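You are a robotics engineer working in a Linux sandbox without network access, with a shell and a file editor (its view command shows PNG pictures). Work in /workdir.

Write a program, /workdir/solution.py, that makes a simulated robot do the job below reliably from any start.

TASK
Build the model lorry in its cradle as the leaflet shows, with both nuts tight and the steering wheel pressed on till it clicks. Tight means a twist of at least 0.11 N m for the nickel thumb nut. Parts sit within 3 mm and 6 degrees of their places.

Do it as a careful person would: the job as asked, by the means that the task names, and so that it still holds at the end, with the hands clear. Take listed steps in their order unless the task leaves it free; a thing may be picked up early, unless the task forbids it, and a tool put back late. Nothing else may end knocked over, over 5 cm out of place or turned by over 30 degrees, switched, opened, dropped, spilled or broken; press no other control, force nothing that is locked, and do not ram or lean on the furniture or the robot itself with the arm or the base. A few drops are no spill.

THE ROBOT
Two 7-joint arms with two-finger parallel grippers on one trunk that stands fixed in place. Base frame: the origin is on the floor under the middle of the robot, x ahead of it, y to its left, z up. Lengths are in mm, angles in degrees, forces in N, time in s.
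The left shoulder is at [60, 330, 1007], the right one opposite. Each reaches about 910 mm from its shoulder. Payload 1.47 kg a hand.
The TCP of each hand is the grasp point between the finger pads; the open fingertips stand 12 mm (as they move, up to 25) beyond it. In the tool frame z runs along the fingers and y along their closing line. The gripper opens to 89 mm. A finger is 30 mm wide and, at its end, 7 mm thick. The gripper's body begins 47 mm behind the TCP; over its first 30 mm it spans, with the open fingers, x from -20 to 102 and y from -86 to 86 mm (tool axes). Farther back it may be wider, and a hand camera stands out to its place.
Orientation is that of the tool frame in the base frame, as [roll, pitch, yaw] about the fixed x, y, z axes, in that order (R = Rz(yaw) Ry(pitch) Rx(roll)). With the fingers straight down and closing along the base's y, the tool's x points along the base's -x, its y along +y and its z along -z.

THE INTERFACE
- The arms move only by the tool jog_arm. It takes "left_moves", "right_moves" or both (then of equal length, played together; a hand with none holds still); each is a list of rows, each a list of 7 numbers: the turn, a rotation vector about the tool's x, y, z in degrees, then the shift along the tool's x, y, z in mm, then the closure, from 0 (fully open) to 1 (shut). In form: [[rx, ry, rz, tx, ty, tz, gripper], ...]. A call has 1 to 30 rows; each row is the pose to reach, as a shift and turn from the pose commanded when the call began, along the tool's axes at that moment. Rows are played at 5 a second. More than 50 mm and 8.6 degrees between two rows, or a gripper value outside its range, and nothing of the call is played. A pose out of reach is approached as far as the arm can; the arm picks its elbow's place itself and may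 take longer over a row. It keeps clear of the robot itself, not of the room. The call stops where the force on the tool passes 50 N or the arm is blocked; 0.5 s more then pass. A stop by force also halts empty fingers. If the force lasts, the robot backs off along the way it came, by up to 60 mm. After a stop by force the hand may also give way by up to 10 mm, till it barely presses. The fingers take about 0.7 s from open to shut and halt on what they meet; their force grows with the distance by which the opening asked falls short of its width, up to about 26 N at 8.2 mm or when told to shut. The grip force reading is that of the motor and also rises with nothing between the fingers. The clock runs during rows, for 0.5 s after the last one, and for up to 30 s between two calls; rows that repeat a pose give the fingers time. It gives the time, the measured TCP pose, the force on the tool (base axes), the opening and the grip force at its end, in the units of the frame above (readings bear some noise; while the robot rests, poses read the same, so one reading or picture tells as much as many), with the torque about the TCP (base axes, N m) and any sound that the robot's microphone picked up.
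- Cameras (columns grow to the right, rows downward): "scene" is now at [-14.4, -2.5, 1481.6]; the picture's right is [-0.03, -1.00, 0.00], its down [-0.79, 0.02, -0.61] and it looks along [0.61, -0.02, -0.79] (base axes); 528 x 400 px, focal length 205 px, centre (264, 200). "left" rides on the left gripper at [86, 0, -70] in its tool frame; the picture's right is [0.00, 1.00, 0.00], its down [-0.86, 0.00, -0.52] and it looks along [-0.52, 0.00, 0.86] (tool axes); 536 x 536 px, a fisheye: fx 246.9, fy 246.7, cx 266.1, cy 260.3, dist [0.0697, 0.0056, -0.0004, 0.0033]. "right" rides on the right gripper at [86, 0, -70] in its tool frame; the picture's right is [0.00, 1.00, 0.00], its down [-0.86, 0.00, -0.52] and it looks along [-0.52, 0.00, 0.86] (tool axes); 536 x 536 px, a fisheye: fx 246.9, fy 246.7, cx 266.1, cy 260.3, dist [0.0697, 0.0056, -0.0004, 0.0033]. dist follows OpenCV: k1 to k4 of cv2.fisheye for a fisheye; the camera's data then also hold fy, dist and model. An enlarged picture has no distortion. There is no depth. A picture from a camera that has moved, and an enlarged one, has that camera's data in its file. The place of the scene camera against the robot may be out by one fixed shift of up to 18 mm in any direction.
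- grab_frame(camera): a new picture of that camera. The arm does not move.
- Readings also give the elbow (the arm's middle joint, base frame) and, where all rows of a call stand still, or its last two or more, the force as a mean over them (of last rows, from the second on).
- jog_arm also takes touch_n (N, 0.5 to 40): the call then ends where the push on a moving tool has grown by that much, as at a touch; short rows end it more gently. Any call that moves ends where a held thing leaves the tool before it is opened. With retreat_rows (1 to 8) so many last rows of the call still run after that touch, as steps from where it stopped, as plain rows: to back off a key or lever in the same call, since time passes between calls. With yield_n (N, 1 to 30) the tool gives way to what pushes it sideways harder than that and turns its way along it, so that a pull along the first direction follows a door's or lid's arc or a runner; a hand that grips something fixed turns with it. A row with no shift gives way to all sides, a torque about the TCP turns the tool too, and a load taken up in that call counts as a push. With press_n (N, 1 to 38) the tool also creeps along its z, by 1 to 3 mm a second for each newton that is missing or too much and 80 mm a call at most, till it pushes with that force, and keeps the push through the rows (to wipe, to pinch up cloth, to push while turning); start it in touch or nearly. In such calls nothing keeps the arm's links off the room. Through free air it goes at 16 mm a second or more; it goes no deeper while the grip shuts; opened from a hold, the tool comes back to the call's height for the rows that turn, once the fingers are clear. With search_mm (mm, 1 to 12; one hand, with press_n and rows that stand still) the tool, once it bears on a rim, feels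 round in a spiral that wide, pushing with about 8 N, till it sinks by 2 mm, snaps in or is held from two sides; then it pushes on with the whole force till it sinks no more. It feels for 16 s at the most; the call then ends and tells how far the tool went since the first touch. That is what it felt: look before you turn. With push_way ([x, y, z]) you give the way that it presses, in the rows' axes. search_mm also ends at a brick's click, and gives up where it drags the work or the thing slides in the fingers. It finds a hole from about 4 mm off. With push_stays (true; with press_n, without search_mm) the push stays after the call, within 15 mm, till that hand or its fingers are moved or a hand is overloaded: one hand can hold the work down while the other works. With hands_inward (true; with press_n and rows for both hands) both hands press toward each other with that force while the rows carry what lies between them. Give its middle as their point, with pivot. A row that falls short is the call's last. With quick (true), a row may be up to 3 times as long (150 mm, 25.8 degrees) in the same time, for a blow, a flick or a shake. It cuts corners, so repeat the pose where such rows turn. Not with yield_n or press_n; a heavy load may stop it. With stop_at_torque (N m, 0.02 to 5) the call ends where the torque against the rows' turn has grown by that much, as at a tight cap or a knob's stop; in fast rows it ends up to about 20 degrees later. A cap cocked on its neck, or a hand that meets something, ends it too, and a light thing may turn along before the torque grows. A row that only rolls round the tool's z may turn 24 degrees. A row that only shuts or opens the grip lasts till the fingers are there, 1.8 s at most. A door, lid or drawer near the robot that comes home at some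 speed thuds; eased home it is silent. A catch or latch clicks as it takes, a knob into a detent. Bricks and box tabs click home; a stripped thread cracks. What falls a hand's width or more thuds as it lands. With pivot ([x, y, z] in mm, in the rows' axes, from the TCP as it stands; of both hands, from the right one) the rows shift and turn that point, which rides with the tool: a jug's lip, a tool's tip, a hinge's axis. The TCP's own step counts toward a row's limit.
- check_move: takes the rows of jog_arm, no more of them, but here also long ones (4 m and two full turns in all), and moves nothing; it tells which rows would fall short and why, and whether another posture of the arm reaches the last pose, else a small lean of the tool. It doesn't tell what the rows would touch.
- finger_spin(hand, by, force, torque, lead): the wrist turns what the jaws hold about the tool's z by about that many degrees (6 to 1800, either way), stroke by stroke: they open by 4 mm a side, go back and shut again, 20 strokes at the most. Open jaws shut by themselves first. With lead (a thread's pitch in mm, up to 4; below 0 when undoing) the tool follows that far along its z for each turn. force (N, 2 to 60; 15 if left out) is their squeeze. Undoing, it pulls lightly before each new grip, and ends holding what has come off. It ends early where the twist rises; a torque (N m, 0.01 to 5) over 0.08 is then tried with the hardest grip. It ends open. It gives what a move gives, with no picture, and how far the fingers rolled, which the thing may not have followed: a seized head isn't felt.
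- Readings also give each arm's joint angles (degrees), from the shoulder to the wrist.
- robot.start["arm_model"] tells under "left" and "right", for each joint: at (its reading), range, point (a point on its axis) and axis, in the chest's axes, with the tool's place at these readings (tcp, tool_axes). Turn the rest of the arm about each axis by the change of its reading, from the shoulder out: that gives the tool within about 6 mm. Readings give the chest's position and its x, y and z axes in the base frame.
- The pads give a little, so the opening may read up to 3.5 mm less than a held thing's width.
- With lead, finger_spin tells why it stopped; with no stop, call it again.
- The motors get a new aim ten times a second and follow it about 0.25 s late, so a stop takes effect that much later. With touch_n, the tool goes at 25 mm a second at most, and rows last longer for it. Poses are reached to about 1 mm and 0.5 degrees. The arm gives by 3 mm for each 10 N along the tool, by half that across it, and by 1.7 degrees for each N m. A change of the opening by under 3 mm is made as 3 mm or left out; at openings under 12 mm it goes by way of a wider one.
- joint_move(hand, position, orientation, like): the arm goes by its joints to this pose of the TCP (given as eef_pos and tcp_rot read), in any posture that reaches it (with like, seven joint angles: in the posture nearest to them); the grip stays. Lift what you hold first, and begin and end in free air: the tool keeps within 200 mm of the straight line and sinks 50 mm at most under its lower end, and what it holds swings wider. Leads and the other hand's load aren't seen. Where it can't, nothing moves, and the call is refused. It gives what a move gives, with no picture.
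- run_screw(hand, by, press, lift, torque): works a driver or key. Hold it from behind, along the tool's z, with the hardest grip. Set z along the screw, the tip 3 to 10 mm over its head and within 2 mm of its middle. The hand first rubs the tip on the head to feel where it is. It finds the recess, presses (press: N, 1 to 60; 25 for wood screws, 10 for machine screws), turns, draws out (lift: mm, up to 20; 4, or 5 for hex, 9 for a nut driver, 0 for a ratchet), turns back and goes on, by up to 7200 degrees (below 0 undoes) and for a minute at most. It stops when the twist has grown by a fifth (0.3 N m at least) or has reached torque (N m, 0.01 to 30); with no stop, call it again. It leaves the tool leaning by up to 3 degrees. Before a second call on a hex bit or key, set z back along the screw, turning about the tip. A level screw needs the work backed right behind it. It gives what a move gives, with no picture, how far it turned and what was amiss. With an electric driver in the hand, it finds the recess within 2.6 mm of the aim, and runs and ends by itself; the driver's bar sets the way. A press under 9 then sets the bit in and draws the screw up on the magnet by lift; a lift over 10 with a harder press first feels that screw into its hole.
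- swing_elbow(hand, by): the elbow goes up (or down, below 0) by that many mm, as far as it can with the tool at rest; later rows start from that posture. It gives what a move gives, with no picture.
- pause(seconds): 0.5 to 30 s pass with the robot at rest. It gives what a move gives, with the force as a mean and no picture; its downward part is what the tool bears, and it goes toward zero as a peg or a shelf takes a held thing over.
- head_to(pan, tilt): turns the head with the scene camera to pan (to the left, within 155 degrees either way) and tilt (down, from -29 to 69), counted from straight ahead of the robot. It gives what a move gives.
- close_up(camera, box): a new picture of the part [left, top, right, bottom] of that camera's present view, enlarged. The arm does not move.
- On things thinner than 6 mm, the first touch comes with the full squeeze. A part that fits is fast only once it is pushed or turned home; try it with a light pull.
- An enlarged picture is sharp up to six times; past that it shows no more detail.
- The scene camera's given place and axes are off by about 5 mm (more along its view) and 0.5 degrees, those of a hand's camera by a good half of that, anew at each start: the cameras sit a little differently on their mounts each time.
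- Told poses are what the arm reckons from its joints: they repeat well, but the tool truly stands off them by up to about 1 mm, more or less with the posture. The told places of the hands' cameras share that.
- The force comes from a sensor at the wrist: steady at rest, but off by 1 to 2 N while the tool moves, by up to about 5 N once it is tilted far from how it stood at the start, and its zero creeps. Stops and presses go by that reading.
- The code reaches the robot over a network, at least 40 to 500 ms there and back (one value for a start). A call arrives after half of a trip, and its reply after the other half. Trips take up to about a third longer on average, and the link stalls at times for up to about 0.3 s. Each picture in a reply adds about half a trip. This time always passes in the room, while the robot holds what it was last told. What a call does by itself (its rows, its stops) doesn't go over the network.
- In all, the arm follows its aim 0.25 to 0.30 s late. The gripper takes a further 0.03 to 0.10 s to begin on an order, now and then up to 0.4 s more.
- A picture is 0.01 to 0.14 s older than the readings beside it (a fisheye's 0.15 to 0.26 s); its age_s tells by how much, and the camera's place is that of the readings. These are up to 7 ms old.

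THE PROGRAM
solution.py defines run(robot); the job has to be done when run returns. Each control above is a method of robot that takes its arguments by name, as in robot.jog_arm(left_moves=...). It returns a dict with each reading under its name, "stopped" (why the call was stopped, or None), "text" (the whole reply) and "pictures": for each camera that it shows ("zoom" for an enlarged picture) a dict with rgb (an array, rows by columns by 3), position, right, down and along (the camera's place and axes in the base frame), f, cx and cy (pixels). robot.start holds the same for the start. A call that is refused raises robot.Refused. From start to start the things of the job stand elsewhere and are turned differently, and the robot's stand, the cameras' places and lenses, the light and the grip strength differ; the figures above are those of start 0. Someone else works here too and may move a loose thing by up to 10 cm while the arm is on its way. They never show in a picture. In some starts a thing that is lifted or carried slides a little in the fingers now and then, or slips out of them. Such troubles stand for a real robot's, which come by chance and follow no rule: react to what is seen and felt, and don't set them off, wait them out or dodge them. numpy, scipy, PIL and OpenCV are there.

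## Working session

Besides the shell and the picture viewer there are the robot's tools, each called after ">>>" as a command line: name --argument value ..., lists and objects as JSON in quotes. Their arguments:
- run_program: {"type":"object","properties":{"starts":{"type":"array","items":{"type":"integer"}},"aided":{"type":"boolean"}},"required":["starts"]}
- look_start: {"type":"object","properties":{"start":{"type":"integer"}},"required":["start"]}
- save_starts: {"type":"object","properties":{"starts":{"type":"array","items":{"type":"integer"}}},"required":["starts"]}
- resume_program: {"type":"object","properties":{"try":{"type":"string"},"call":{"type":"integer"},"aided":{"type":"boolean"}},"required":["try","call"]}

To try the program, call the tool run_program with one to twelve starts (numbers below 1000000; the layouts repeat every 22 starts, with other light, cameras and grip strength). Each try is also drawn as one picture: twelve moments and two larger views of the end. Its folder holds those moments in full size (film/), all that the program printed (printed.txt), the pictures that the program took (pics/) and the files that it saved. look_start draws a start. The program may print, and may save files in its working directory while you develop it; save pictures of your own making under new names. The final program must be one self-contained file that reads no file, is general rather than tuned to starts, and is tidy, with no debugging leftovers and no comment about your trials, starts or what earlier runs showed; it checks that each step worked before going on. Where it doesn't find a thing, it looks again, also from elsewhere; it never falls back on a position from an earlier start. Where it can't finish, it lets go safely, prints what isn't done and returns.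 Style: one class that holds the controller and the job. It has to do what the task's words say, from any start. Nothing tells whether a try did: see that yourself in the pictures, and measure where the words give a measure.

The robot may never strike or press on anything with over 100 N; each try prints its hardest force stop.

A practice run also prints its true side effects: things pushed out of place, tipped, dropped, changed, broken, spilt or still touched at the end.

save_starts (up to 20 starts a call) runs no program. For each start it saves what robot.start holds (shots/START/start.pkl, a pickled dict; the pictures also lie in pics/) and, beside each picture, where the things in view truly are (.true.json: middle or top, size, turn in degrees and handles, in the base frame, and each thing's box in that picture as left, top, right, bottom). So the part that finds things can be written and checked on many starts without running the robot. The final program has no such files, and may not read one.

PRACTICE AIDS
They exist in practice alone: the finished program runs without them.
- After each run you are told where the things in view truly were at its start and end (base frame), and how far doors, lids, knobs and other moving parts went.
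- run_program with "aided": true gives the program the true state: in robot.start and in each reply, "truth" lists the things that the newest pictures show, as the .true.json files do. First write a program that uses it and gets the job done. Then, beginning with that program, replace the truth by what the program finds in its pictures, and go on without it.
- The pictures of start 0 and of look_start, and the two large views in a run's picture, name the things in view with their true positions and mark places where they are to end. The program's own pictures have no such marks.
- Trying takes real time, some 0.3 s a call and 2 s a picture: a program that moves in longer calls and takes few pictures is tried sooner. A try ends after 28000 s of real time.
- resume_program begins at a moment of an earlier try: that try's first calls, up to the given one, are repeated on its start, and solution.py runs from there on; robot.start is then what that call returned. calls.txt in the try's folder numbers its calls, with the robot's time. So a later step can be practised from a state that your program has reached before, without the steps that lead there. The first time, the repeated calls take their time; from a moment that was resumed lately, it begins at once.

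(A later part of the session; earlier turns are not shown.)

```bash
cd /workdir && cat src/7_job.py | head -360
```

```text
    # ------------------------------------------------------------ planning

    def plan(self, thing, goals, start=None, roughly=False):
        """The best hand and hold to bring a thing from where it is (or from start) to one of the goals, or None."""
        kind, start = thing.kind, thing.pose if start is None else start
        if kind.holds is None:
            kind.holds = [holds for frame, width in kind.pinches for holds in holds_of(kind, frame, width)]
        choices = kind.holds + (slanted_holds(kind, start) if roughly else [])
        around, own = self.surroundings(thing), thinned(kind.shape.cloud, kind.middle)
        ends = (start @ kind.alike, combined(np.array(goals), kind.alike))
        clouds = [thinned(around[around[:, 2] > moved(T, own)[:, 2].min() - 25], moved(T, kind.middle))
                  for T in (start, np.mean(goals, axis=0))]
        clouds[0] -= 0.8 * UP  # the fingertips may come down close to what the thing lies on
        tilts = [[tilt_of(-poses[:, :3, :3] @ holds.turn[:3, 2]) for poses in ends] for holds in choices]
        bounds = [holds.costs.min() + sum(map(min, pair)) / 12 for holds, pair in zip(choices, tilts)]
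        best = None
        for number, hand in itertools.product(np.argsort(bounds), HANDS):
            limit = 30 if best is None else best.cost - 0.05
            usable = [np.flatnonzero(tilt < min(MOST_TILT, tilt.min() + 35)) for tilt in tilts[number]]
            if bounds[number] >= limit or not all(map(len, usable)):
                continue
            usable_ends = [poses[i] for poses, i in zip(ends, usable)]
            found = self.best_hold(hand, choices[number], usable_ends, [*clouds, own], limit)
            if found is not None:
                best, (goal, turn) = found, divmod(usable[1][found.target], len(kind.alike))
                vars(best).update(thing=thing, goals=goals, goal=goal, turn=kind.alike[turn], roughly=roughly)
        LOG('plan', kind.name, best and (best.hand, 'c%.1f w%d' % (best.cost, best.width), 'tip', moved(best.grip, (0, 0, tip_of(best.width))), angles_of(best.source @ best.grip), angles_of(goals[best.goal] @ best.turn @ best.grip), 'goal %d room %.1f' % (best.goal, best.room)))
        return best

    def best_hold(self, hand, holds, ends, clouds, limit):
        """Of holds that point one way, the best under a limit of cost for one of the poses at each end, or None."""
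        width, grips = holds.width, np.repeat([holds.turn], len(holds.places), axis=0)
        grips[:, :3, 3] = holds.places
        if any(stretch_of(self.shoulder[hand], poses @ grips[0]).min() > 720 for poses in ends):
            return None
        boxes, sides = hand_boxes(width, opening_for(width)), []
        for poses, cloud in zip(ends, clouds):
            tools = poses @ grips[:, None]
            room = np.minimum(3 * (lowest_of(tools, boxes) - self.level) - 1.5, 20)
            sides.append((tools, strain_of(self.shoulder[hand], tools), room, boxes, cloud))
        tools, strains = sides[0][:2]
        strains += abs(wrap(heading(tools[..., :3, 0]) - heading(self.tool(hand)[:3, 0]))) / 300
        for failed in self.failed_holds:
            strains += 2.0 * (np.linalg.norm((tools - failed) @ (20, 0, 20, 1), axis=-1) < 12)
        open_boxes = hand_boxes(opening_for(width), opening_for(width))
        sides.append((grips[:, None], 0, np.full((len(grips), 1), 3.5), open_boxes, clouds[2]))
        found = cheapest(holds.costs + 0.5 * (hand != self.busy_hand), sides, limit)
        if found is None:
            return None
        cost, hold, (source, target, _) = found
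        return SimpleNamespace(cost=cost, hand=hand, width=width, grip=grips[hold], source=ends[0][source],
                               target=target, room=clearance(tools[hold, source], boxes, clouds[0]),
                               shallow=holds.insets[hold] < 3)

    def free_spots(self, thing, near):
        """Places of the table with room for the thing, the handiest first."""
        room = cKDTree(self.surroundings(thing)[:, :2]).query(self.free_top[:, :2])[0] - thing.kind.size / 2
        reach = np.linalg.norm(self.free_top[:, :2] - self.shoulder[self.nearest_hand(near)][:2], axis=1)
        costs = np.linalg.norm(self.free_top - near, axis=1) + abs(reach - 500) - 4 * np.minimum(room, 65)
        spots = []
        for spot in self.free_top[np.argsort(costs)][room[np.argsort(costs)] > min(15, room.max() - 15)]:
            if len(spots) < 6 and all(np.linalg.norm(spot - other) > 70 for other in spots):
                spots.append(spot)
        return spots

    def plan_removal(self, thing, ways, spots):
        """A plan to put the thing on one of the spots, tilted in one of the ways and headed anyhow, or None."""
        poses = combined(turns(UP, range(0, 360, 45)), ways)
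        for spot in spots:
            plan = self.plan(thing, [over(spot, thing.kind, T, 4) for T in poses], roughly=True)
            if plan is not None:
                return plan
        return None

    def onward_cost(self, thing, start, routes):
        """The cost of bringing a thing from start to a goal of the first route that there is a hold for."""
        for number, goals in enumerate(routes):
            plan = self.plan(thing, goals, start)
            if plan is not None:
                return plan.cost + 5 * number
        return np.inf

    def plan_stopover(self, thing, routes):
        """A plan to put the thing on a free spot, or None.

        It is to stand there upright, or else lie there as it does now, so that another hold takes it on by one of
        the routes. Failing that, it is to be more upright than it is, or at least to lie in the open.
        """
        kind, spots = thing.kind, self.free_spots(thing, (thing.pose[:3, 3] + routes[0][0][:3, 3]) / 2)
        board, yaws = kind in BOARDS, np.arange(0, 1 if kind.spin is UP else kind.period, 45)
        for upright, spot in itertools.product((False,) if board else (True, False), spots):
            places = rests = stands = [flat(*spot, yaw) for yaw in yaws]
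            if not upright:
                places = [over(spot, kind, T, 4) for T in turns(UP, range(0, 180 if board else 360, 45)) @ thing.pose]
                rests = [over(spot, kind, levelled(kind, T), 0) for T in places]
            if self.plan(thing, places, roughly=True) is not None:
                onward = routes if upright or board else routes + [stands]
                costs = [self.onward_cost(thing, T, onward) for T in rests]
                places = [T for T, cost in zip(places, costs) if cost < min(costs) + 2]
                plan = self.plan(thing, places, roughly=True) if places else None
                if plan is not None:
                    return plan
        spots = spots[self.searches % 3:] or spots
        for tilt in () if board else np.arange(20, tilt_of(thing.pose[:3, 2]) - 24, 14):
            ways = np.concatenate([turns(axis, (tilt, -tilt)) for axis in (AHEAD, LEFT)])[:1 if kind.spin is UP else 4]
            plan = self.plan_removal(thing, ways, spots[:2])
            if plan is not None:
                return plan
        elsewhere = [spot for spot in spots if gap_between(flat(*spot), thing.pose)[0] > 50]
        return self.plan_removal(thing, thing.pose[None], elsewhere)

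    def plan_drag(self, thing):
        """A hand, its pose with the shut fingertips on top of a thing, and a shift towards the open; or None."""
        points, middle = moved(thing.pose, thing.kind.shape.cloud[::3]), moved(thing.pose, thing.kind.middle)
        around, spot = thinned(self.surroundings(thing), middle), self.free_spots(thing, middle)[0]
        obstacles = cKDTree(around[around[:, 2] > points[:, 2].min() + 2, :2])

        def merit(shift):
            gaps = np.minimum(obstacles.query(points[:, :2] + np.outer((0.3, 0.6, 1), shift[:2])[:, None])[0], 30)
            return gaps.mean() + gaps.min(1).mean() - radius_of(middle + shift - spot) / 20

        tops = [max(points[radius_of(points - point) < 4], key=lambda near: near[2])
                for point in points[::len(points) // 30 + 1]]
        ways = list(itertools.product(tops, range(0, 360, 30), (-40, -20, 0, 20, 40)))
        tools = np.array([[tool_pose(top + 2 * UP, yaw, lean) @ flat(15 * np.sign(lean), 0, -tip_of(0))]
                          for top, yaw, lean in ways])
        costs, boxes = np.array([radius_of(top - middle) / 8 for top, _, _ in ways]), hand_boxes(0, 0)
        for shift in sorted(45 * turns(UP, range(0, 360, 15))[:, :3, 0], key=merit)[:-6:-1]:
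            for hand in sorted(HANDS, key=lambda hand: hand != self.nearest_hand(middle)):
                room = np.full((len(ways), 1), 20.0)
                sides = [(poses, strain_of(self.shoulder[hand], poses) / 3, room.copy(), boxes, around)
                         for poses in (tools, flat(*shift / 2) @ tools, flat(*shift) @ tools)]
                found = cheapest(costs, sides, 30)
                if found is not None:
                    LOG('drag', hand, shift, found[0], ways[found[1]])
                    return hand, tools[found[1], 0], shift
        return None

    # ------------------------------------------------------------ looking closely

    def screens(self, near, *without):
        """The things round a pose that may hide what is being fitted."""
        return [(thing.kind.shape, thing.pose) for thing in self.things_but(self.held, *without)
                if gap_between(thing.pose, near)[0] < 180]

    def portrait(self, hand, thing):
        """An enlarged picture of a thing."""
        return self.picture(hand, moved(thing.pose, thing.kind.middle), min(thing.kind.size + 35, 190))

    def refit(self, thing, view):
        """Correct the place and heading of a loose thing; tells whether it is seen well enough for that."""
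        kind, screens = thing.kind, self.screens(thing.pose, thing)
        view = weighed(view, kind, self.things_but(thing))
        upright = tilt_of(thing.pose[:3, 2]) < 1
        turn, fits = 0 if upright and kind.spin is UP else 6, []
        places = (thing.pose, outline_match(view, view.evidence, kind.shape, thing.pose, 22)[1])
        guesses = [search(kind.shape, T @ flat(yaw=way), [view], (6, 6, 0, 0, 0, turn), screens, 0.8)[0]
                   for T in places for way in (HALF_TURN if upright and kind.period == 360 else (0,))]
        for T in (thing.pose, *guesses):
            T, _ = refine(kind.shape, T, [view], (2, 2, 0.3, 0, 0, turn / 2), screens, 0.35)
            T, score = refine(kind.shape, T, [view], (1, 1, 0.3, 0, 0, turn / 4), screens, 0.15)
            fits.append((T, score * (outline_match(view, view.evidence, kind.shape, T, 0)[0] + 0.3)))
        T, score = best_fit(fits)
        SHOW('refit ' + kind.name, view, [(kind.shape, T)], [f[1] for f in fits], T[:3, 3] - thing.pose[:3, 3], wrap(yaw_of(T) - yaw_of(thing.pose)))
        seen = score > (0.42 * kind.clarity if thing.untouched and kind not in BOARDS else 0.24)
        if seen:
            thing.pose = flat(z=thing.pose[2, 3] - T[2, 3]) @ T
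        return seen

    def look_in_hand(self, hand, view=None, doubt=False):
        """Correct where the held thing sits in the fingers, in case it has slid; tells whether it is seen there."""
        thing = self.held
        thing.pose = self.tool(hand) @ inverse(thing.grip)
        if view is None or thing.kind.size < 35:
            view = self.portrait(hand, thing)
        close, shape, before = seen_from(view, view.tool), thing.kind.shape, inverse(thing.grip)

        def amount(T):
            return visible_edges(shape, T, close, most=9000).weight.sum() + 1e-9

        def fit(reaches, play):
            T = before
            for reach in reaches:
                T, _ = search(shape, T, [close], reach, pitch=0.2 + reach[0] / 12)
            for grain in (0.2, 0.12):
                T, score = refine(shape, T, [close], (max(play, 0.5), 0.3, play, 0.05, play, 0.05), grain=grain)
            return T, score * np.sqrt(min(amount(T) / amount(before), 1))

        edge_on = thing.kind in BOARDS and thing.width < 3  # only the jaws' width tells much of it then
        T, score = fit([], 0.25)
        best = score
        LOG('   kept', round(score, 2))
        for margin, reaches, play in () if edge_on else SLIDES:
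            other, other_score = fit(reaches, play)
            merit = other_score - margin * (0.7 if doubt else 1)
            if merit > best and apparent_gap(shape, before, other, close) > 1:
                T, score, best = other, other_score, merit
                LOG('   apparent', round(apparent_gap(shape, before, T, close), 2), 'SLID')
        SHOW('hand ' + thing.kind.name, close, [(shape, T)], [score], (T - before)[:3, 3], turn_of(T @ thing.grip))
        seen = score > 0.25 and has_its_colour(close, thing.kind, T)
        if seen:
            thing.grip, thing.pose = inverse(T), view.tool @ T
        return seen or edge_on

    def guides_of(self, step):
        return [thing for kind in step.guides for thing in self.of_kind(kind) if thing.done or kind in (CRADLE, HOLDER)]

    def seat_pose(self, step, seat):
        return self.guides_of(step)[0].pose @ seat

    def goals_of(self, step):
        return [self.seat_pose(step, seat) for seat in step.seats]

    def look_at_lorry(self, step, views):
        """Correct the pose of the step's guides and of all that is built on them."""
        guides = self.guides_of(step)
        frame = guides[0].pose
        shape = merged([(thing.kind.shape, inverse(frame) @ thing.pose) for thing in guides])
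        screens, rise = self.screens(frame, *guides), float(guides[0].kind is not HOLDER)
        T, _ = search(shape, frame, views, (3, 3, rise, 0, 0, 2), screens)
        T, _ = refine(shape, T, views, (1.5, 1.5, rise, 0, 0, 1), screens, 0.2)
        T, score = refine(shape, T, views, (1, 1, rise / 2, 0.1, 0.1, 0.5), screens, 0.12)
        SHOW('lorry', views[-1], [(shape, T)], score, (T - frame)[:3, 3], turn_of(T @ inverse(frame)), screens=screens)
        if score > 0.25:
            shift = flat(*T[:3, 3], yaw_of(T)) @ inverse(frame)
            for thing in self.things:
                if thing is guides[0] or (thing.seat is not None and RANK[thing.kind.name] > RANK[guides[0].kind.name]):
                    thing.pose = shift @ thing.pose

    def fit_on_seat(self, thing, goal, views):
        """Fit a thing at or a little over a goal; gives its pose and the score."""
        shape, screens, fits = thing.kind.shape, self.screens(goal, thing), []
        for guess in (goal, thing.pose, flat(z=3) @ goal, flat(z=6) @ goal):
            T, _ = refine(shape, guess, views, (1.5, 1.5, 1.5, 1.5, 1.5, 1.5), screens, 0.3)
            fits.append(refine(shape, T, views, (1, 1, 1, 1, 1, 1), screens, 0.15))
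        T, score = best_fit(fits[:1] + [(T, score - 0.03) for T, score in fits[1:]])
        SHOW('placed ' + thing.kind.name, views[-1], [(shape, T)], [f[1] for f in fits], screens=screens)
        return T, score

    def seen_on_seat(self, step, thing, seat, hand, height=0.0):
        """Look, in doubt from three places, whether a thing is that high over its seat; None if it is not seen."""
        kind, start, wide, close = thing.kind, self.tool(hand), [], []
        aside = (thing.pose if kind in BOARDS else start)[:3, 1] * (1, 1, 0)
        off_plane = aside @ (start @ CAMERA_MOUNT - thing.pose)[:3, 3]
        for side in np.array([0, 55, -75]) * np.copysign(1, off_plane):
            if side:
                self.travel(hand, self.raised_clear(hand, flat(*side * aside) @ start @ flat(-20)))
            wide.append(self.picture(hand, moved(thing.pose, kind.middle), 150))
            close.append(self.portrait(hand, thing) if kind.size < 35 else wide[-1])
            self.look_at_lorry(step, wide)
            goal = flat(z=height) @ self.seat_pose(step, seat)
            T, score = self.fit_on_seat(thing, goal, close)
            edge_on = kind in BOARDS and abs(off_plane + side) < 35
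            if score > SURE * kind.clarity and sits(kind, T, goal) and not edge_on:
                break
        if score < SEEN * kind.clarity:
            return None
        thing.pose = T
        return bool(sits(kind, T, goal))

    def settle(self, step, thing, seat):
        """Note that a thing is on its seat, and done unless it has to be fastened."""
        thing.pose = flat(*thing.pose[:2, 3], self.seat_pose(step, seat)[2, 3], yaw_of(thing.pose))
        thing.seat, thing.done = seat, not step.rest

    def inspect(self, steps):
        """Look whether the things of the steps that are not fastened still sit on their seats."""
        for step in steps:
            for thing in self.of_kind(step.kind):
                if thing.done and not step.rest:
                    hand, middle = self.nearest_hand(thing.pose[:3, 3]), moved(thing.pose, thing.kind.middle)
                    self.travel(hand, self.raised_clear(hand, tool_pose(middle + 75 * UP, self.bearing(hand, middle))))
                    if not self.seen_on_seat(step, thing, thing.seat, hand):
                        self.forget(thing)
                        raise Setback("the %s has been knocked off its seat" % thing.kind.name)

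    # ------------------------------------------------------------ picking and placing

    def approach(self, plan):
        """Look at the plan's thing from close by; gives the plan for the thing as it is seen there."""
        thing = plan.thing
        for _ in range(3):
            hand, aim = plan.hand, plan.source @ plan.grip
            post, opening = flat(*45 * way_out(aim)) @ aim, min(max(plan.width + 24, 50), FULL_OPENING)
            if plan.width < 3:
                aside = np.sign(aim[:3, 1] @ (self.shoulder[hand] - aim[:3, 3]))
                post, opening = flat(z=25) @ aim @ flat(-20, 60 * aside), opening_for(plan.width)
            self.failed_holds.append(aim)  # it stays listed if the arm does not get there
            self.travel(hand, self.raised_clear(hand, post, opening), opening)
            self.failed_holds.pop()
            if not self.refit(thing, self.portrait(hand, thing)):
                if self.in_holder(thing) and thing.untouched:
                    self.forget(thing, *filter(self.in_holder, self.things), *self.of_kind(HOLDER))
                else:
                    self.forget(thing)
                raise Setback("the %s is not where it was" % thing.kind.name)
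            plan = self.plan(thing, plan.goals, roughly=plan.roughly)
            if plan is None:
                raise Setback("no hold suits the " + thing.kind.name)
            if plan.hand == hand and np.less(gap_between(aim, plan.source @ plan.grip), (25, 25)).all():
                break
        return plan

    def pick(self, plan):
        """Take the plan's thing; gives the plan as it was carried out."""
        if plan.hand == self.busy_hand and abs(self.winding(plan.hand)) > 100:
            self.unwind(plan.hand)
        plan = self.approach(plan)
        thing, hand, aim = plan.thing, plan.hand, plan.source @ plan.grip
        lowest, way = lowest_of(aim, hand_boxes(plan.width, plan.width)), way_out(aim)
        lift = min(moved(thing.pose, thing.kind.shape.corners)[:, 2].max() + 8 - lowest, 45)
        opening = min(opening_for(plan.width) + np.clip(plan.room - 3, 0, 6), FULL_OPENING)
        self.travel(hand, flat(*lift * way) @ aim, opening)
        thing.untouched, self.likely_poses = False, [thing.pose, *plan.goals]
        arrived = self.follow(hand, [flat(*6 * way) @ aim], touch_n=3)
        if arrived and plan.shallow:
            self.follow(hand, [flat(z=-4) @ aim], step=1, touch_n=1.5)
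        elif arrived:
            self.follow(hand, [aim], step=3, touch_n=3)
        short = (self.tool(hand) - aim)[:3, 3]
        arrived = radius_of(short) < 3 and short[2] < (1.2 if plan.shallow else 3)
        if arrived:
            self.set_jaws(hand, max(plan.width - 10, 0))
        if not arrived or not max(plan.width - 4, 0.7) < self.width(hand) < plan.width + 2.5:
            self.set_jaws(hand, opening)
            self.follow(hand, [flat(*lift * way) @ aim])
            self.failed_holds.append(aim)
            self.forget(thing)
            raise Setback("the fingers %s the %s" % ("missed" if arrived else "met something beside", thing.kind.name))
        shift = (inverse(self.tool(hand)) @ plan.source - inverse(plan.grip))[:3, 3]
        LOG('grasp', shift, turn_of(inverse(self.tool(hand)) @ plan.source @ plan.grip), self.width(hand))
        thing.grip, thing.width, self.held = plan.grip @ flat(-shift[0], 0, -shift[2]), self.width(hand), thing
        return plan

    def load(self, hand):
        """The upward force and the tilting torque on a hand at rest."""
        return np.r_[self.readings[hand + "_force"][2], self.readings[hand + "_ft_torque"][:2]]

    def descend(self, hand, height, unloaded):
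        """Go straight down to a height, easing past light catches; gives the way that is left and the push there."""
        push = 0
        for turn in range(24):
            tool = self.tool(hand)
            if tool[2, 3] < height + 0.6:
                break
            if turn % 4 == 0:
                self.follow(hand, [flat(z=height - tool[2, 3]) @ tool], step=1, touch_n=2)
                continue
            self.play(hand, [flat(z=-1) @ tool] * 3)
            push, *torque = self.load(hand) - unloaded
            LOG('step', round(self.tool(hand)[2, 3] - height, 1), round(push, 1), np.round(torque, 2))
            if push > 3 or np.linalg.norm(torque) > 0.13:
                break
        return self.tool(hand)[2, 3] - height, push

    def lower(self, hand, goal):
        """Feel the way down to a pose, trying a step to each side where it catches; gives the way that is left."""
        unloaded, offset = self.load(hand), (goal - self.tool(hand))[:2, 3]
        sides = sorted(itertools.product(range(-2, 3), repeat=2), key=lambda side: np.linalg.norm(side - offset))
```

```bash
cd /workdir && cat src/7_job.py | tail -n +361
```

```text
        here, tried, least = (0, 0), [], np.inf
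        for _ in range(16):
            left, push = self.descend(hand, goal[2, 3], unloaded)
            if left < least - 0.7:
                least, tried = left, []
            tried.append(here)
            untried = [side for side in sides[:4 if least < 2 else 7] if side not in tried]
            if left < 0.9 or not untried:
                break
            self.play(hand, [flat(*np.subtract(untried[0], here), 1 + max(push, 0) / 2.5) @ self.tool(hand)] * 2)
            here = untried[0]
            LOG('side', here, round(left, 1))
        return left

    def release(self, hand, clear, wider=0):
        """Open the jaws a little, or as much wider as there is room for, and draw the hand up."""
        thing, tool, opening = self.held, self.tool(hand), opening_for(self.width(hand))
        thing.pose, self.held = tool @ inverse(thing.grip), None
        floor = min(self.level + 1, lowest_of(tool, hand_boxes(opening, opening))) - 0.3
        for extra in range(wider, 0, -6):
            boxes = hand_boxes(opening, opening + extra)
            if lowest_of(tool, boxes) > floor and clearance(tool, boxes, self.surroundings(thing)) > 3:
                opening += extra
                break
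        self.set_jaws(hand, opening)
        self.follow(hand, [flat(*clear * way_out(tool)) @ self.tool(hand)])

    def set_down(self, hand, place, height=18):
        """Put the held thing on the table by touch, from a height; unless it stands upright, it must be found anew."""
        thing = self.held
        self.travel(hand, flat(z=height) @ place @ thing.grip)
        self.descend(hand, (place @ thing.grip)[2, 3] - 14, self.load(hand))
        self.release(hand, 35, 24)
        if tilt_of(thing.pose[:3, 2]) < 3 and abs(thing.pose[2, 3] - self.level) < 3 and thing.kind not in BOARDS:
            thing.pose = flat(*thing.pose[:2, 3], self.level, yaw_of(thing.pose))
        else:
            self.forget(thing)

    def put_aside(self, hand):
        """Put the held thing down on a free spot, tilted as it is."""
        thing, tool = self.held, self.tool(hand)
        tools = []
        for spot in self.free_spots(thing, tool[:3, 3]):
            swung = flat(yaw=self.bearing(hand, spot) - self.bearing(hand, tool[:3, 3])) @ tool
            place = swung @ inverse(thing.grip)
            lowest = min(moved(place, thing.kind.shape.corners)[:, 2].min(), lowest_of(swung, self.bulk(hand, 0)[:-1]))
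            tools.append(flat(*spot - np.r_[moved(place, thing.kind.middle)[:2], lowest]) @ swung)
        tool = min(tools, key=lambda tool: strain_of(self.shoulder[hand], tool) > 9)
        self.set_down(hand, self.within_reach(hand, tool) @ inverse(thing.grip), 18 + thing.kind.size / 4)

    def insert(self, step, plan, seat, doubt):
        """Bring the held thing over its seat by sight and lower it there; gives the way that is left."""
        hand, thing = plan.hand, self.held

        def aim(height):
            return flat(z=height) @ self.seat_pose(step, seat) @ plan.turn @ thing.grip

        def look():
            middle = moved(self.seat_pose(step, seat), thing.kind.middle) + step.entry / 2 * UP
            views.append(self.picture(hand, middle, 160))
            if not self.look_in_hand(hand, views[-1], doubt=doubt):
                raise Setback("the %s is not seen in the fingers" % thing.kind.name)
            views[-1].screens.append((thing.kind.shape, thing.pose))
            self.look_at_lorry(step, views)
            LOG('error', (aim(0) - views[-1].tool)[:2, 3], turn_of(aim(0) @ inverse(views[-1].tool)))

        views = []
        back = -45 * direction(yaw_of(aim(0)))
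        self.travel(hand, self.raised_clear(hand, flat(*back) @ aim(step.entry + 5)))
        look()
        self.travel(hand, aim(step.entry + 5))
        for _ in range(3):
            look()
            self.follow(hand, [aim(step.entry + 3)])
            if np.less(gap_between(aim(step.entry + 4), views[-1].tool), (3.5, 2)).all():
                break
        if abs(aim(0) - self.tool(hand))[:2, 3].max() > 0.6:
            self.follow(hand, [aim(step.entry + 3)])
        LOG('hover', (aim(0) - self.tool(hand))[:2, 3], turn_of(aim(0) @ inverse(self.tool(hand))))
        CHECK(locals())
        left = self.lower(hand, aim(step.rest + 0.3))
        LOG('down', round(left, 1), (self.tool(hand) - aim(0))[:3, 3])
        return left

    def fit_in(self, step, plan, seat):
        """Get the held thing onto its seat, or at least well into what guides it there."""
        for attempt in range(3):
            left = self.insert(step, plan, seat, attempt > 0)
            if left < 2 or (attempt == 2 and left < min(step.entry - 4, 7)):
                return
            self.follow(plan.hand, [flat(z=step.entry + 5) @ self.tool(plan.hand)])
        raise Setback("the %s does not go onto its seat" % plan.thing.kind.name)

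    def place(self, step, plan, seat):
        """Put the held thing on its seat, let go and look whether it sits."""
        hand, thing = plan.hand, self.held
        self.fit_in(step, plan, seat)
        self.release(hand, step.entry + 15)
        seen = self.seen_on_seat(step, thing, seat, hand, step.rest)
        if seen is None:
            self.forget(thing)
        if not seen:
            raise Setback("the %s is not home" % thing.kind.name)
        self.settle(step, thing, seat)

    def holder_steps(self, board):
        """Steps that stand a board in a free slot of the holder: upright or, if it is not in one yet, on its end."""
        if board.kind not in BOARDS or not self.of_kind(HOLDER):
            return []
        holder, length = self.of_kind(HOLDER)[0], board.kind.shape.corners[:, 0].max()
        others = self.cloud(board, holder)
        slots = [flat(0, y, 4) for _, y in BOARDS_IN_HOLDER
                 if np.linalg.norm(others - moved(holder.pose, (0, y, 12)), axis=1).min() > 12]
        standing = abs(board.pose[2, 1]) < 0.2 and self.in_holder(board)
        ways = [np.eye(4)] if standing else [np.eye(4), pose((-14, 0, length), 90 * LEFT)]
        return [make_step(board.kind, (HOLDER,), [slot @ way for slot in slots], 8) for way in ways if slots]

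    def stand_in_holder(self, board):
        """Stand a board in the holder, from where its faces can be taken; tells whether there was a way to."""
        for step in self.holder_steps(board):
            plan = self.plan(board, self.goals_of(step))
            if plan is not None:
                plan = self.pick(plan)
                self.fit_in(step, plan, step.seats[plan.goal])
                self.release(plan.hand, 40)
                self.forget(board)
                return True
        return False

    # ------------------------------------------------------------ fastening

    def press_on(self, step, wheel):
        """Press the steering wheel that stands on its column down with the fingertips till it clicks."""
        hand = self.nearest_hand(wheel.pose[:3, 3])
        bearing = self.bearing(hand, wheel.pose[:3, 3])
        yaw = bearing + wrap(yaw_of(self.cradle.pose) + 90 - bearing, 180)

        def aim(height):
            return tool_pose(moved(self.seat_pose(step, wheel.seat), (0, 0, 9 + tip_of(7) + height)), yaw)

        self.travel(hand, aim(25), 7)
        self.look_at_lorry(step, [self.picture(hand, wheel.pose[:3, 3], 150)])
        self.follow(hand, [aim(9)], touch_n=3)
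        touched, clicked = not self.follow(hand, [aim(-2)], step=1, touch_n=2), False
        LOG('touch', (self.tool(hand) - aim(0))[:3, 3])
        for force in (16, 24, 32):
            if touched and not clicked:
                self.play(hand, [self.tool(hand)] * 10, press_n=force)
                LOG('press', force, self.readings.get("heard"), (self.tool(hand) - aim(0))[:3, 3])
                clicked = "snap" in self.readings["heard"]
        self.follow(hand, [flat(z=20) @ self.tool(hand), aim(30)])
        self.set_jaws(hand, 30)
        if clicked:
            self.look_at_lorry(step, [self.picture(hand, wheel.pose[:3, 3], 150)])
        elif not (touched and self.seen_on_seat(step, wheel, wheel.seat, hand, -1)):
            self.forget(wheel)
            raise Setback("the steering wheel does not click home")
        wheel.done = True

    def roll(self, hand, angle, opening, step=22.0, sink=0, **options):
        """Set the jaws, then turn the hand about its own axis; tells whether it went all the way."""
        self.opening[hand] = opening
        rows = [[0, 0, float(turn), 0, 0, sink * (turn != 0), 1 - opening / FULL_OPENING]
                for turn in np.linspace(0, angle, int(abs(angle) / step) + 2).tolist()]
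        return not self.call("jog_arm", **{hand + "_moves": rows}, **options)["stopped"]

    def screw_down(self, step, nut):
        """Run a nut that stands on its stud down stroke by stroke, and turn it on till it resists a test twist."""
        hand = min(HANDS, key=lambda hand: stretch_of(self.shoulder[hand], tool_pose(nut.pose[:3, 3], 0)))

        def aim(height, yaw):
            return tool_pose(self.seat_pose(step, nut.seat)[:3, 3] + (tip_of(20) + height) * UP, yaw)

        def stroke(angle, height, **options):
            self.roll(hand, -140 - SENSE[hand] * self.joints(hand)[6], 25)
            self.follow(hand, [aim(floor + height, yaw_of(self.tool(hand)))])
            return self.roll(hand, angle, 0, **options)

        yaw = self.bearing(hand, nut.pose[:3, 3]) + 130
        self.travel(hand, aim(27, yaw), 26)
        self.look_at_lorry(step, [self.picture(hand, nut.pose[:3, 3], 150)])
        self.follow(hand, [aim(22, yaw)])
        if not self.follow(hand, [aim(3, yaw)], step=3, touch_n=3):
            raise Setback("the fingers met something beside a nut")
        self.follow(hand, [aim(-2, yaw)], step=1, touch_n=2)
        floor, tight = (self.tool(hand) - aim(0, yaw))[2, 3], False
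        LOG('floor', floor)
        self.follow(hand, [aim(floor + 2, yaw)])
        for _ in range(14):
            if not stroke(280, 2, sink=1, stop_at_torque=0.06):
                stroke(60, 1, step=3, stop_at_torque=FIRM_TWIST)
                tight = not stroke(45, 1, step=3, stop_at_torque=TEST_TWIST)
            if tight or self.width(hand) < 15:
                break
        self.set_jaws(hand, 25)
        self.follow(hand, [flat(z=25) @ self.tool(hand)])
        seen = self.seen_on_seat(step, nut, nut.seat, hand, 0 if tight else step.rest - 3)
        if tight and seen is not False:
            self.settle(step, nut, nut.seat)
            nut.done = True
        elif not tight and not seen:
            nut.seat = None
            if seen is None:
                self.forget(nut)
            raise Setback("a nut does not take the thread")

    # ------------------------------------------------------------ the job

    def retrieve(self, step, seats):
        """Find a missing thing of a step. It may have fallen onto its seat, or have knocked something off."""
        thing, number = self.look_for(step.kind), RANK[step.kind.name]
        for seat in seats:
            if sits(step.kind, thing.pose, flat(z=step.rest) @ self.seat_pose(step, seat)):
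                return self.settle(step, thing, seat)
        return self.inspect(LEAFLET[max(number - 2, 0):number])

    def drag_out(self, thing):
        """Draw a thing that no hold suits towards the open; it has to be found anew."""
        found = self.plan_drag(thing)
        if found is not None:
            hand, tool, shift = found
            self.travel(hand, flat(z=15) @ tool, 0)
            if not self.follow(hand, [flat(z=-6) @ tool], step=1.5, touch_n=2):
                self.follow(hand, [flat(*shift) @ self.tool(hand)], step=4, press_n=3, push_way=(-tool[2, :3]).tolist())
            self.follow(hand, [flat(z=25) @ self.tool(hand)])
        self.forget(thing)
        if found is None:
            raise Setback("no hold suits the " + thing.kind.name)

    def carry_out(self, plan, thing):
        """Take a thing to the free spot that a plan names; with no plan, drag it some way."""
        if plan is None:
            return self.drag_out(thing)
        plan = self.pick(plan)
        return self.set_down(plan.hand, plan.goals[plan.goal] @ plan.turn)

    def in_the_way(self, thing):
        """Whether a thing has fallen onto the cradle."""
        return thing.seat is None and not thing.untouched and overlap(thing, self.cradle) > 0.3

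    def advance(self):
        """Do the next thing that the leaflet needs."""
        step = next(step for step in LEAFLET if self.undone(step))
        kind = step.kind
        if self.held is not None:
            return self.put_aside(self.busy_hand)
        for thing in self.things:
            if thing.seat is not None and not thing.done:
                return (self.screw_down if kind is NUT else self.press_on)(step, thing)
            if thing.kind is not kind and self.in_the_way(thing):
                spots = self.free_spots(thing, thing.pose[:3, 3])
                return self.carry_out(self.plan_removal(thing, thing.pose[None], spots), thing)
        loose = [thing for thing in self.of_kind(kind) if thing.seat is None]
        seats = [seat for seat in step.seats if not any(seat is thing.seat for thing in self.things)]
        goals = [self.seat_pose(step, seat) for seat in seats]
        if kind in BOARDS and not loose and self.missing(HOLDER) and self.searches % 3 < 2:
            return self.look_for(HOLDER)
        if self.missing(kind) and (self.last_seen is not None or not loose):
            return self.retrieve(step, seats)
        loose = [thing for thing in loose if self.in_the_way(thing)] or sorted(loose, key=lambda thing: thing.untouched)
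        plans = list(filter(None, (self.plan(thing, goals) for thing in loose)))
        if plans:
            plan = self.pick(min(plans, key=lambda plan: (not plan.thing.untouched, plan.cost)))
            return self.place(step, plan, seats[plan.goal])
        if kind in BOARDS and self.missing(HOLDER):
            return self.look_for(HOLDER)
        if not any(map(self.stand_in_holder, loose)):
            plans = (self.plan_stopover(thing, [goals, *map(self.goals_of, self.holder_steps(thing))])
                     for thing in loose)
            self.carry_out(next(filter(None, plans), None), loose[0])
        return None

    def recover(self):
        """After a setback: put down what is still held, and get the hand up."""
        hand = self.busy_hand
        if hand is None:
            return
        for _ in range(3):
            try:
                self.follow(hand, [self.within_reach(hand, flat(z=30) @ self.tool(hand))])
                if self.held is not None:
                    self.put_aside(hand)
                return
            except TROUBLES as trouble:
                print("Setback: %s." % trouble)
                LOG('SETBACK', trouble)

    def undone(self, step):
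        """How many of a step's things are still to be fitted."""
        return len(step.seats) - sum(thing.done for thing in self.of_kind(step.kind))

    def persist(self, action, finished, tries):
        """Repeat an action till it is finished, recovering from setbacks."""
        for _ in range(tries):
            if finished():
                return
            CHECK()
            try:
                action()
            except TROUBLES as trouble:
                print("Setback: %s." % trouble)
                LOG('SETBACK', trouble)
                self.recover()
        if not finished():
            raise Setback("too many setbacks")

    def build(self):
        self.persist(self.survey, lambda: len(self.free_top), 3)
        for number, step in enumerate(LEAFLET, 1):
            self.persist(self.advance, lambda: not any(map(self.undone, LEAFLET[:number])), 8 * len(step.seats) + 16)

    def withdraw(self):
        """Let go of what is held, and take the hands away."""
        try:
            self.recover()
            if self.busy_hand is not None:
                self.park(self.busy_hand)
        except TROUBLES as trouble:
            print("The hands could not be cleared: %s." % trouble)

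    def run(self):
        try:
            self.build()
        except Setback as setback:
            print("Giving up: %s." % setback)
        self.withdraw()
        left = ["%d x %s" % (self.undone(step), step.kind.name) for step in LEAFLET if self.undone(step)]
        print("Not done: %s." % ", ".join(left) if left else "The lorry is built.")
        LOG('FINISHED', left)


def run(robot):
    LorryBuilder(robot).run()
```

```bash
cd /workdir && grep -n "CRADLE = \|def stretch_of\|def tool_pose\|def tip_of\|def strain_of\|def hand_boxes" -A14 src/2_parts.py src/4_plan.py src/1_geo.py | cut -c1-170 | head -150; grep -h "^.\{0,12\}cal \|cradle" runs/062_start*/log.txt | cut -c1-160 | head -60
```

```text
src/2_parts.py:161:CRADLE = make_kind("cradle", cradle_shape(), "wood", period=360)
src/2_parts.py-162-HOLDER = make_kind("board holder", holder_shape(), "wood")
src/2_parts.py-163-WHEEL_SET = make_kind("wheel set", wheel_set_shape(), "black", [pinch("x", 4), pinch("x", 37.7)], 3, spin=LEFT)
src/2_parts.py-164-CHASSIS = make_kind("chassis", chassis_shape(), "purple", [pinch("y", 44), pinch("z", 14, 16)], period=360)
src/2_parts.py-165-BED = make_kind("load bed", bed_shape(), "cream", [pinch("y", 58), pinch("z", 1.5, 9.25)])
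src/2_parts.py-166-NUT = make_kind("nut", nut_shape(), "nickel", [pinch("y", 19)], 2, flip=LEFT, spin=UP, clarity=0.7)
src/2_parts.py-167-END_BOARD = make_kind("end board", board_shape(20.7, 1), "purple",
src/2_parts.py-168-                      [pinch("y", 1.8), pinch("x", 41.4), pinch("z", 28, 14)], 2, flip=LEFT)
src/2_parts.py-169-SIDE_BOARD = make_kind("side board", board_shape(46.6, 3), "purple",
src/2_parts.py-170-                       [pinch("y", 1.8), pinch("z", 28, 14)], 2, flip=LEFT)
src/2_parts.py-171-SEAT = make_kind("seat", seat_shape(), "red", [pinch("y", 32), pinch("x", 12)], period=360)
src/2_parts.py-172-BONNET = make_kind("bonnet", bonnet_shape(), "teal", [pinch("y", 32), pinch("x", 38)])
src/2_parts.py-173-RADIATOR = make_kind("radiator", radiator_shape(), "brass", [pinch("y", 36), pinch("x", 10)])
src/2_parts.py-174-STEERING_WHEEL = make_kind("steering wheel", steering_wheel_shape(), "black",
src/2_parts.py-175-                           [pinch("y", 19), pinch("y", 8.4)], spin=UP)
--
src/4_plan.py:12:def tool_pose(position, yaw, lean=0.0, side=0.0):
src/4_plan.py-13-    """The tool pointing down with its camera side towards yaw; lean swings the fingertips that way."""
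src/4_plan.py-14-    T = flat(*position)
src/4_plan.py-15-    T[:3, :3] = Rotation.from_euler("xyz", (180 + side, -lean, yaw), degrees=True).as_matrix()
src/4_plan.py-16-    return T
src/4_plan.py-17-
src/4_plan.py-18-
src/4_plan.py-19-def angles_of(tool):
src/4_plan.py-20-    """The yaw, lean and side of a tool pose."""
src/4_plan.py-21-    roll, pitch, yaw = Rotation.from_matrix(tool[:3, :3]).as_euler("xyz", degrees=True)
src/4_plan.py-22-    return np.array([yaw, -pitch, wrap(roll - 180)])
src/4_plan.py-23-
src/4_plan.py-24-
src/4_plan.py-25-def gap_between(one, other):
src/4_plan.py-26-    """The distance and the angle between two poses."""
--
src/4_plan.py:37:def stretch_of(shoulder, tools):
src/4_plan.py-38-    """How far the wrist is from the shoulder for tool poses; the straight arm gives 649."""
src/4_plan.py-39-    offset = tools[..., :3, 3] - 247 * tools[..., :3, 2] - shoulder
src/4_plan.py-40-    along = (offset * tools[..., :3, 2]).sum(-1)
src/4_plan.py-41-    return np.hypot(along, np.sqrt((offset ** 2).sum(-1) - along ** 2) - 76)
src/4_plan.py-42-
src/4_plan.py-43-
src/4_plan.py:44:def strain_of(shoulder, tools):
src/4_plan.py-45-    """How awkward tool poses are for an arm; infinite where it cannot take them and lift from them."""
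src/4_plan.py-46-    stretch = np.maximum(stretch_of(shoulder, tools), stretch_of(shoulder - 45 * UP, tools))
src/4_plan.py-47-    wrist = tools[..., :3, 3] - 247 * tools[..., :3, 2] - shoulder
src/4_plan.py-48-    near = np.minimum(radius_of(wrist), radius_of(tools[..., :3, 3] - shoulder) + 65)
src/4_plan.py-49-    clear = (near > 215) & (radius_of(wrist + shoulder * (0, 2, 0)) > 240)  # of its own shoulder and of the other one
src/4_plan.py-50-    roll = abs(wrap(heading(tools[..., :3, 0]) - heading(wrist)))
src/4_plan.py-51-    tilt = tilt_of(-tools[..., :3, 2])
src/4_plan.py-52-    strain = tilt / 12 + (np.maximum(stretch - 600, 0) + np.maximum(roll - 115, 0) + np.maximum(280 - near, 0) / 2) / 25
src/4_plan.py-53-    return np.where(clear & (stretch < 642) & (roll < 160), strain, np.inf)
src/4_plan.py-54-
src/4_plan.py-55-
src/4_plan.py-56-def way_out(tool):
src/4_plan.py-57-    """The steepest way up that keeps a thing between the jaws."""
src/4_plan.py-58-    way = UP - tool[2, 1] * tool[:3, 1]
--
src/4_plan.py:62:def tip_of(opening):
src/4_plan.py-63-    """How far the fingertips stand beyond the TCP."""
src/4_plan.py-64-    return np.interp(opening, (0, 8, 22, 36, 49, 62, 75, 89), (24.5, 25.4, 25.4, 24.7, 23.3, 21, 17.4, 12))
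src/4_plan.py-65-
src/4_plan.py-66-
src/4_plan.py-67-def opening_for(width):
src/4_plan.py-68-    """The least opening with which the jaws pass a thing of that width."""
src/4_plan.py-69-    return np.clip(width + 8, 13, FULL_OPENING)
src/4_plan.py-70-
src/4_plan.py-71-
src/4_plan.py:72:def hand_boxes(inner, outer):
src/4_plan.py-73-    """Boxes (x0, x1, y0, y1, z0, z1) round the hand's half on +y, for jaws between two openings. Fingers first."""
src/4_plan.py-74-    tip = tip_of(inner)
src/4_plan.py-75-    fingers = [(-15, 15, inner / 2, outer / 2 + thick, tip_of(outer) - high, tip - low)
src/4_plan.py-76-               for low, high, thick in ((0, 17, 7), (17, 39, 11.5), (39, 50, 16), (50, 60, 30))]
src/4_plan.py-77-    return np.array([*fingers, (-22, 22, 0, 68 + 0.23 * outer, -115, tip - 60), (-24, 108, 0, 28, -120, -44),
src/4_plan.py-78-                     (-46, 46, 0, 55, -170, -70), (-55, 55, 0, 55, -310, -170)])
src/4_plan.py-79-
src/4_plan.py-80-
src/4_plan.py-81-def hand_screen(opening):
src/4_plan.py-82-    """The parts of the hand that can hide things from its camera."""
src/4_plan.py-83-    solids = mirrored([box(*bounds) for bounds in hand_boxes(opening + 0.4, opening + 0.4)[:4]], "y")
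src/4_plan.py-84-    solids += [box(-16, 16, -80, 80, -70, tip_of(opening) - 60), box(-38, 38, -50, 50, -120, -47)]
src/4_plan.py-85-    return screen_of(solids)
src/4_plan.py-86-
cradle [602.87 -32.97 772.83] -92.3838111457721 0.2057693197393044
cradle [629.51  -9.76 740.46] -89.7258215509686 0.2678753052007091
cradle [631.1   -6.07 738.42] 90.22754211063769 0.28142613717421633
cradle again [630.72  -6.59 735.45] 89.98789342466738 0.5154885243877624
   cal 0.53
   cal 0.47
   cal 0.52
   cal 0.49
cal right [ -1.03   0.23  -5.14   0.01  -0.08   0.26 631.63  -4.67  90.02] 739.5616499001022 rms [0.11 0.24 0.66]
   cal 0.53
   cal 0.57
   cal 0.52
   cal 0.54
cal left [ -0.58   0.44   8.85  -0.02   0.39   0.02 631.33  -4.11  90.24] 740.0916342365215 rms [0.06 0.18 0.45]
cradle [ 429.71 -304.66  740.97] 89.92265886472993 0.4001467086619433
cradle again [ 430.71 -304.72  748.12] 90.09856209156762 0.679712614130366
   cal 0.56
   cal 0.53
   cal 0.57
   cal 0.6
cal right [   0.14   -2.21    5.41    0.34    0.08   -0.16  432.58 -305.21   90.18] 740.4625480643394 rms [0.16 0.09 0.43]
   cal 0.61
   cal 0.62
   cal 0.63
   cal 0.67
cal left [   2.15    0.07   -5.54   -0.22    0.02    0.22  430.62 -305.98   89.67] 740.4625480643394 rms [0.12 0.09 0.33]
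cradle [ 532.06 -357.78  737.32] 89.4885861044146 0.4320178957952522
cradle again [ 533.74 -355.16  736.55] 89.9353755758292 0.5594210498207114
   cal 0.6
   cal 0.59
   cal 0.59
   cal 0.62
cal right [   0.56    1.36   -3.28   -0.01    0.1    -0.55  532.11 -354.82   90.12] 739.9210965596744 rms [0.17 0.12 0.34]
   cal 0.54
   cal 0.51
   cal 0.65
   cal 0.57
cal left [  -3.9    -0.33    0.65    0.03    0.69   -0.68  533.71 -352.78   90.46] 739.9210965596744 rms [0.25 0.21 0.28]
cradle [ 428.03 -343.05  748.76] -90.19826236045355 0.34281966433391187
cradle again [ 428.17 -350.74  739.72] 90.42722676568219 0.43546293061953073
   cal 0.54
   cal 0.55
   cal 0.52
   cal 0.57
cal right [  -0.59    0.3    -5.79    0.5     0.46   -0.38  431.   -355.24   89.87] 739.7666645556493 rms [0.14 0.2  0.5 ]
   cal 0.51
   cal 0.6
   cal 0.58
   cal 0.57
cal left [  -0.44    0.24    0.65    0.17    0.05   -0.49  431.07 -353.7    90.1 ] 739.7666645556493 rms [0.13 0.09 0.44]
cradle [ 434.37 -355.4   741.98] 89.93501642609179 0.3982159221473636
cradle again [ 429.08 -356.76  736.78] 89.60137066059362 0.5870145176146673
   cal 0.56
   cal 0.56
   cal 0.54
   cal 0.58
cal right [  -1.01    0.34   -5.96    0.3    -0.18   -0.17  431.93 -355.17   90.02] 740.1990156422575 rms [0.1  0.1  0.34]
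   cal 0.54
   cal 0.63
   cal 0.64
```

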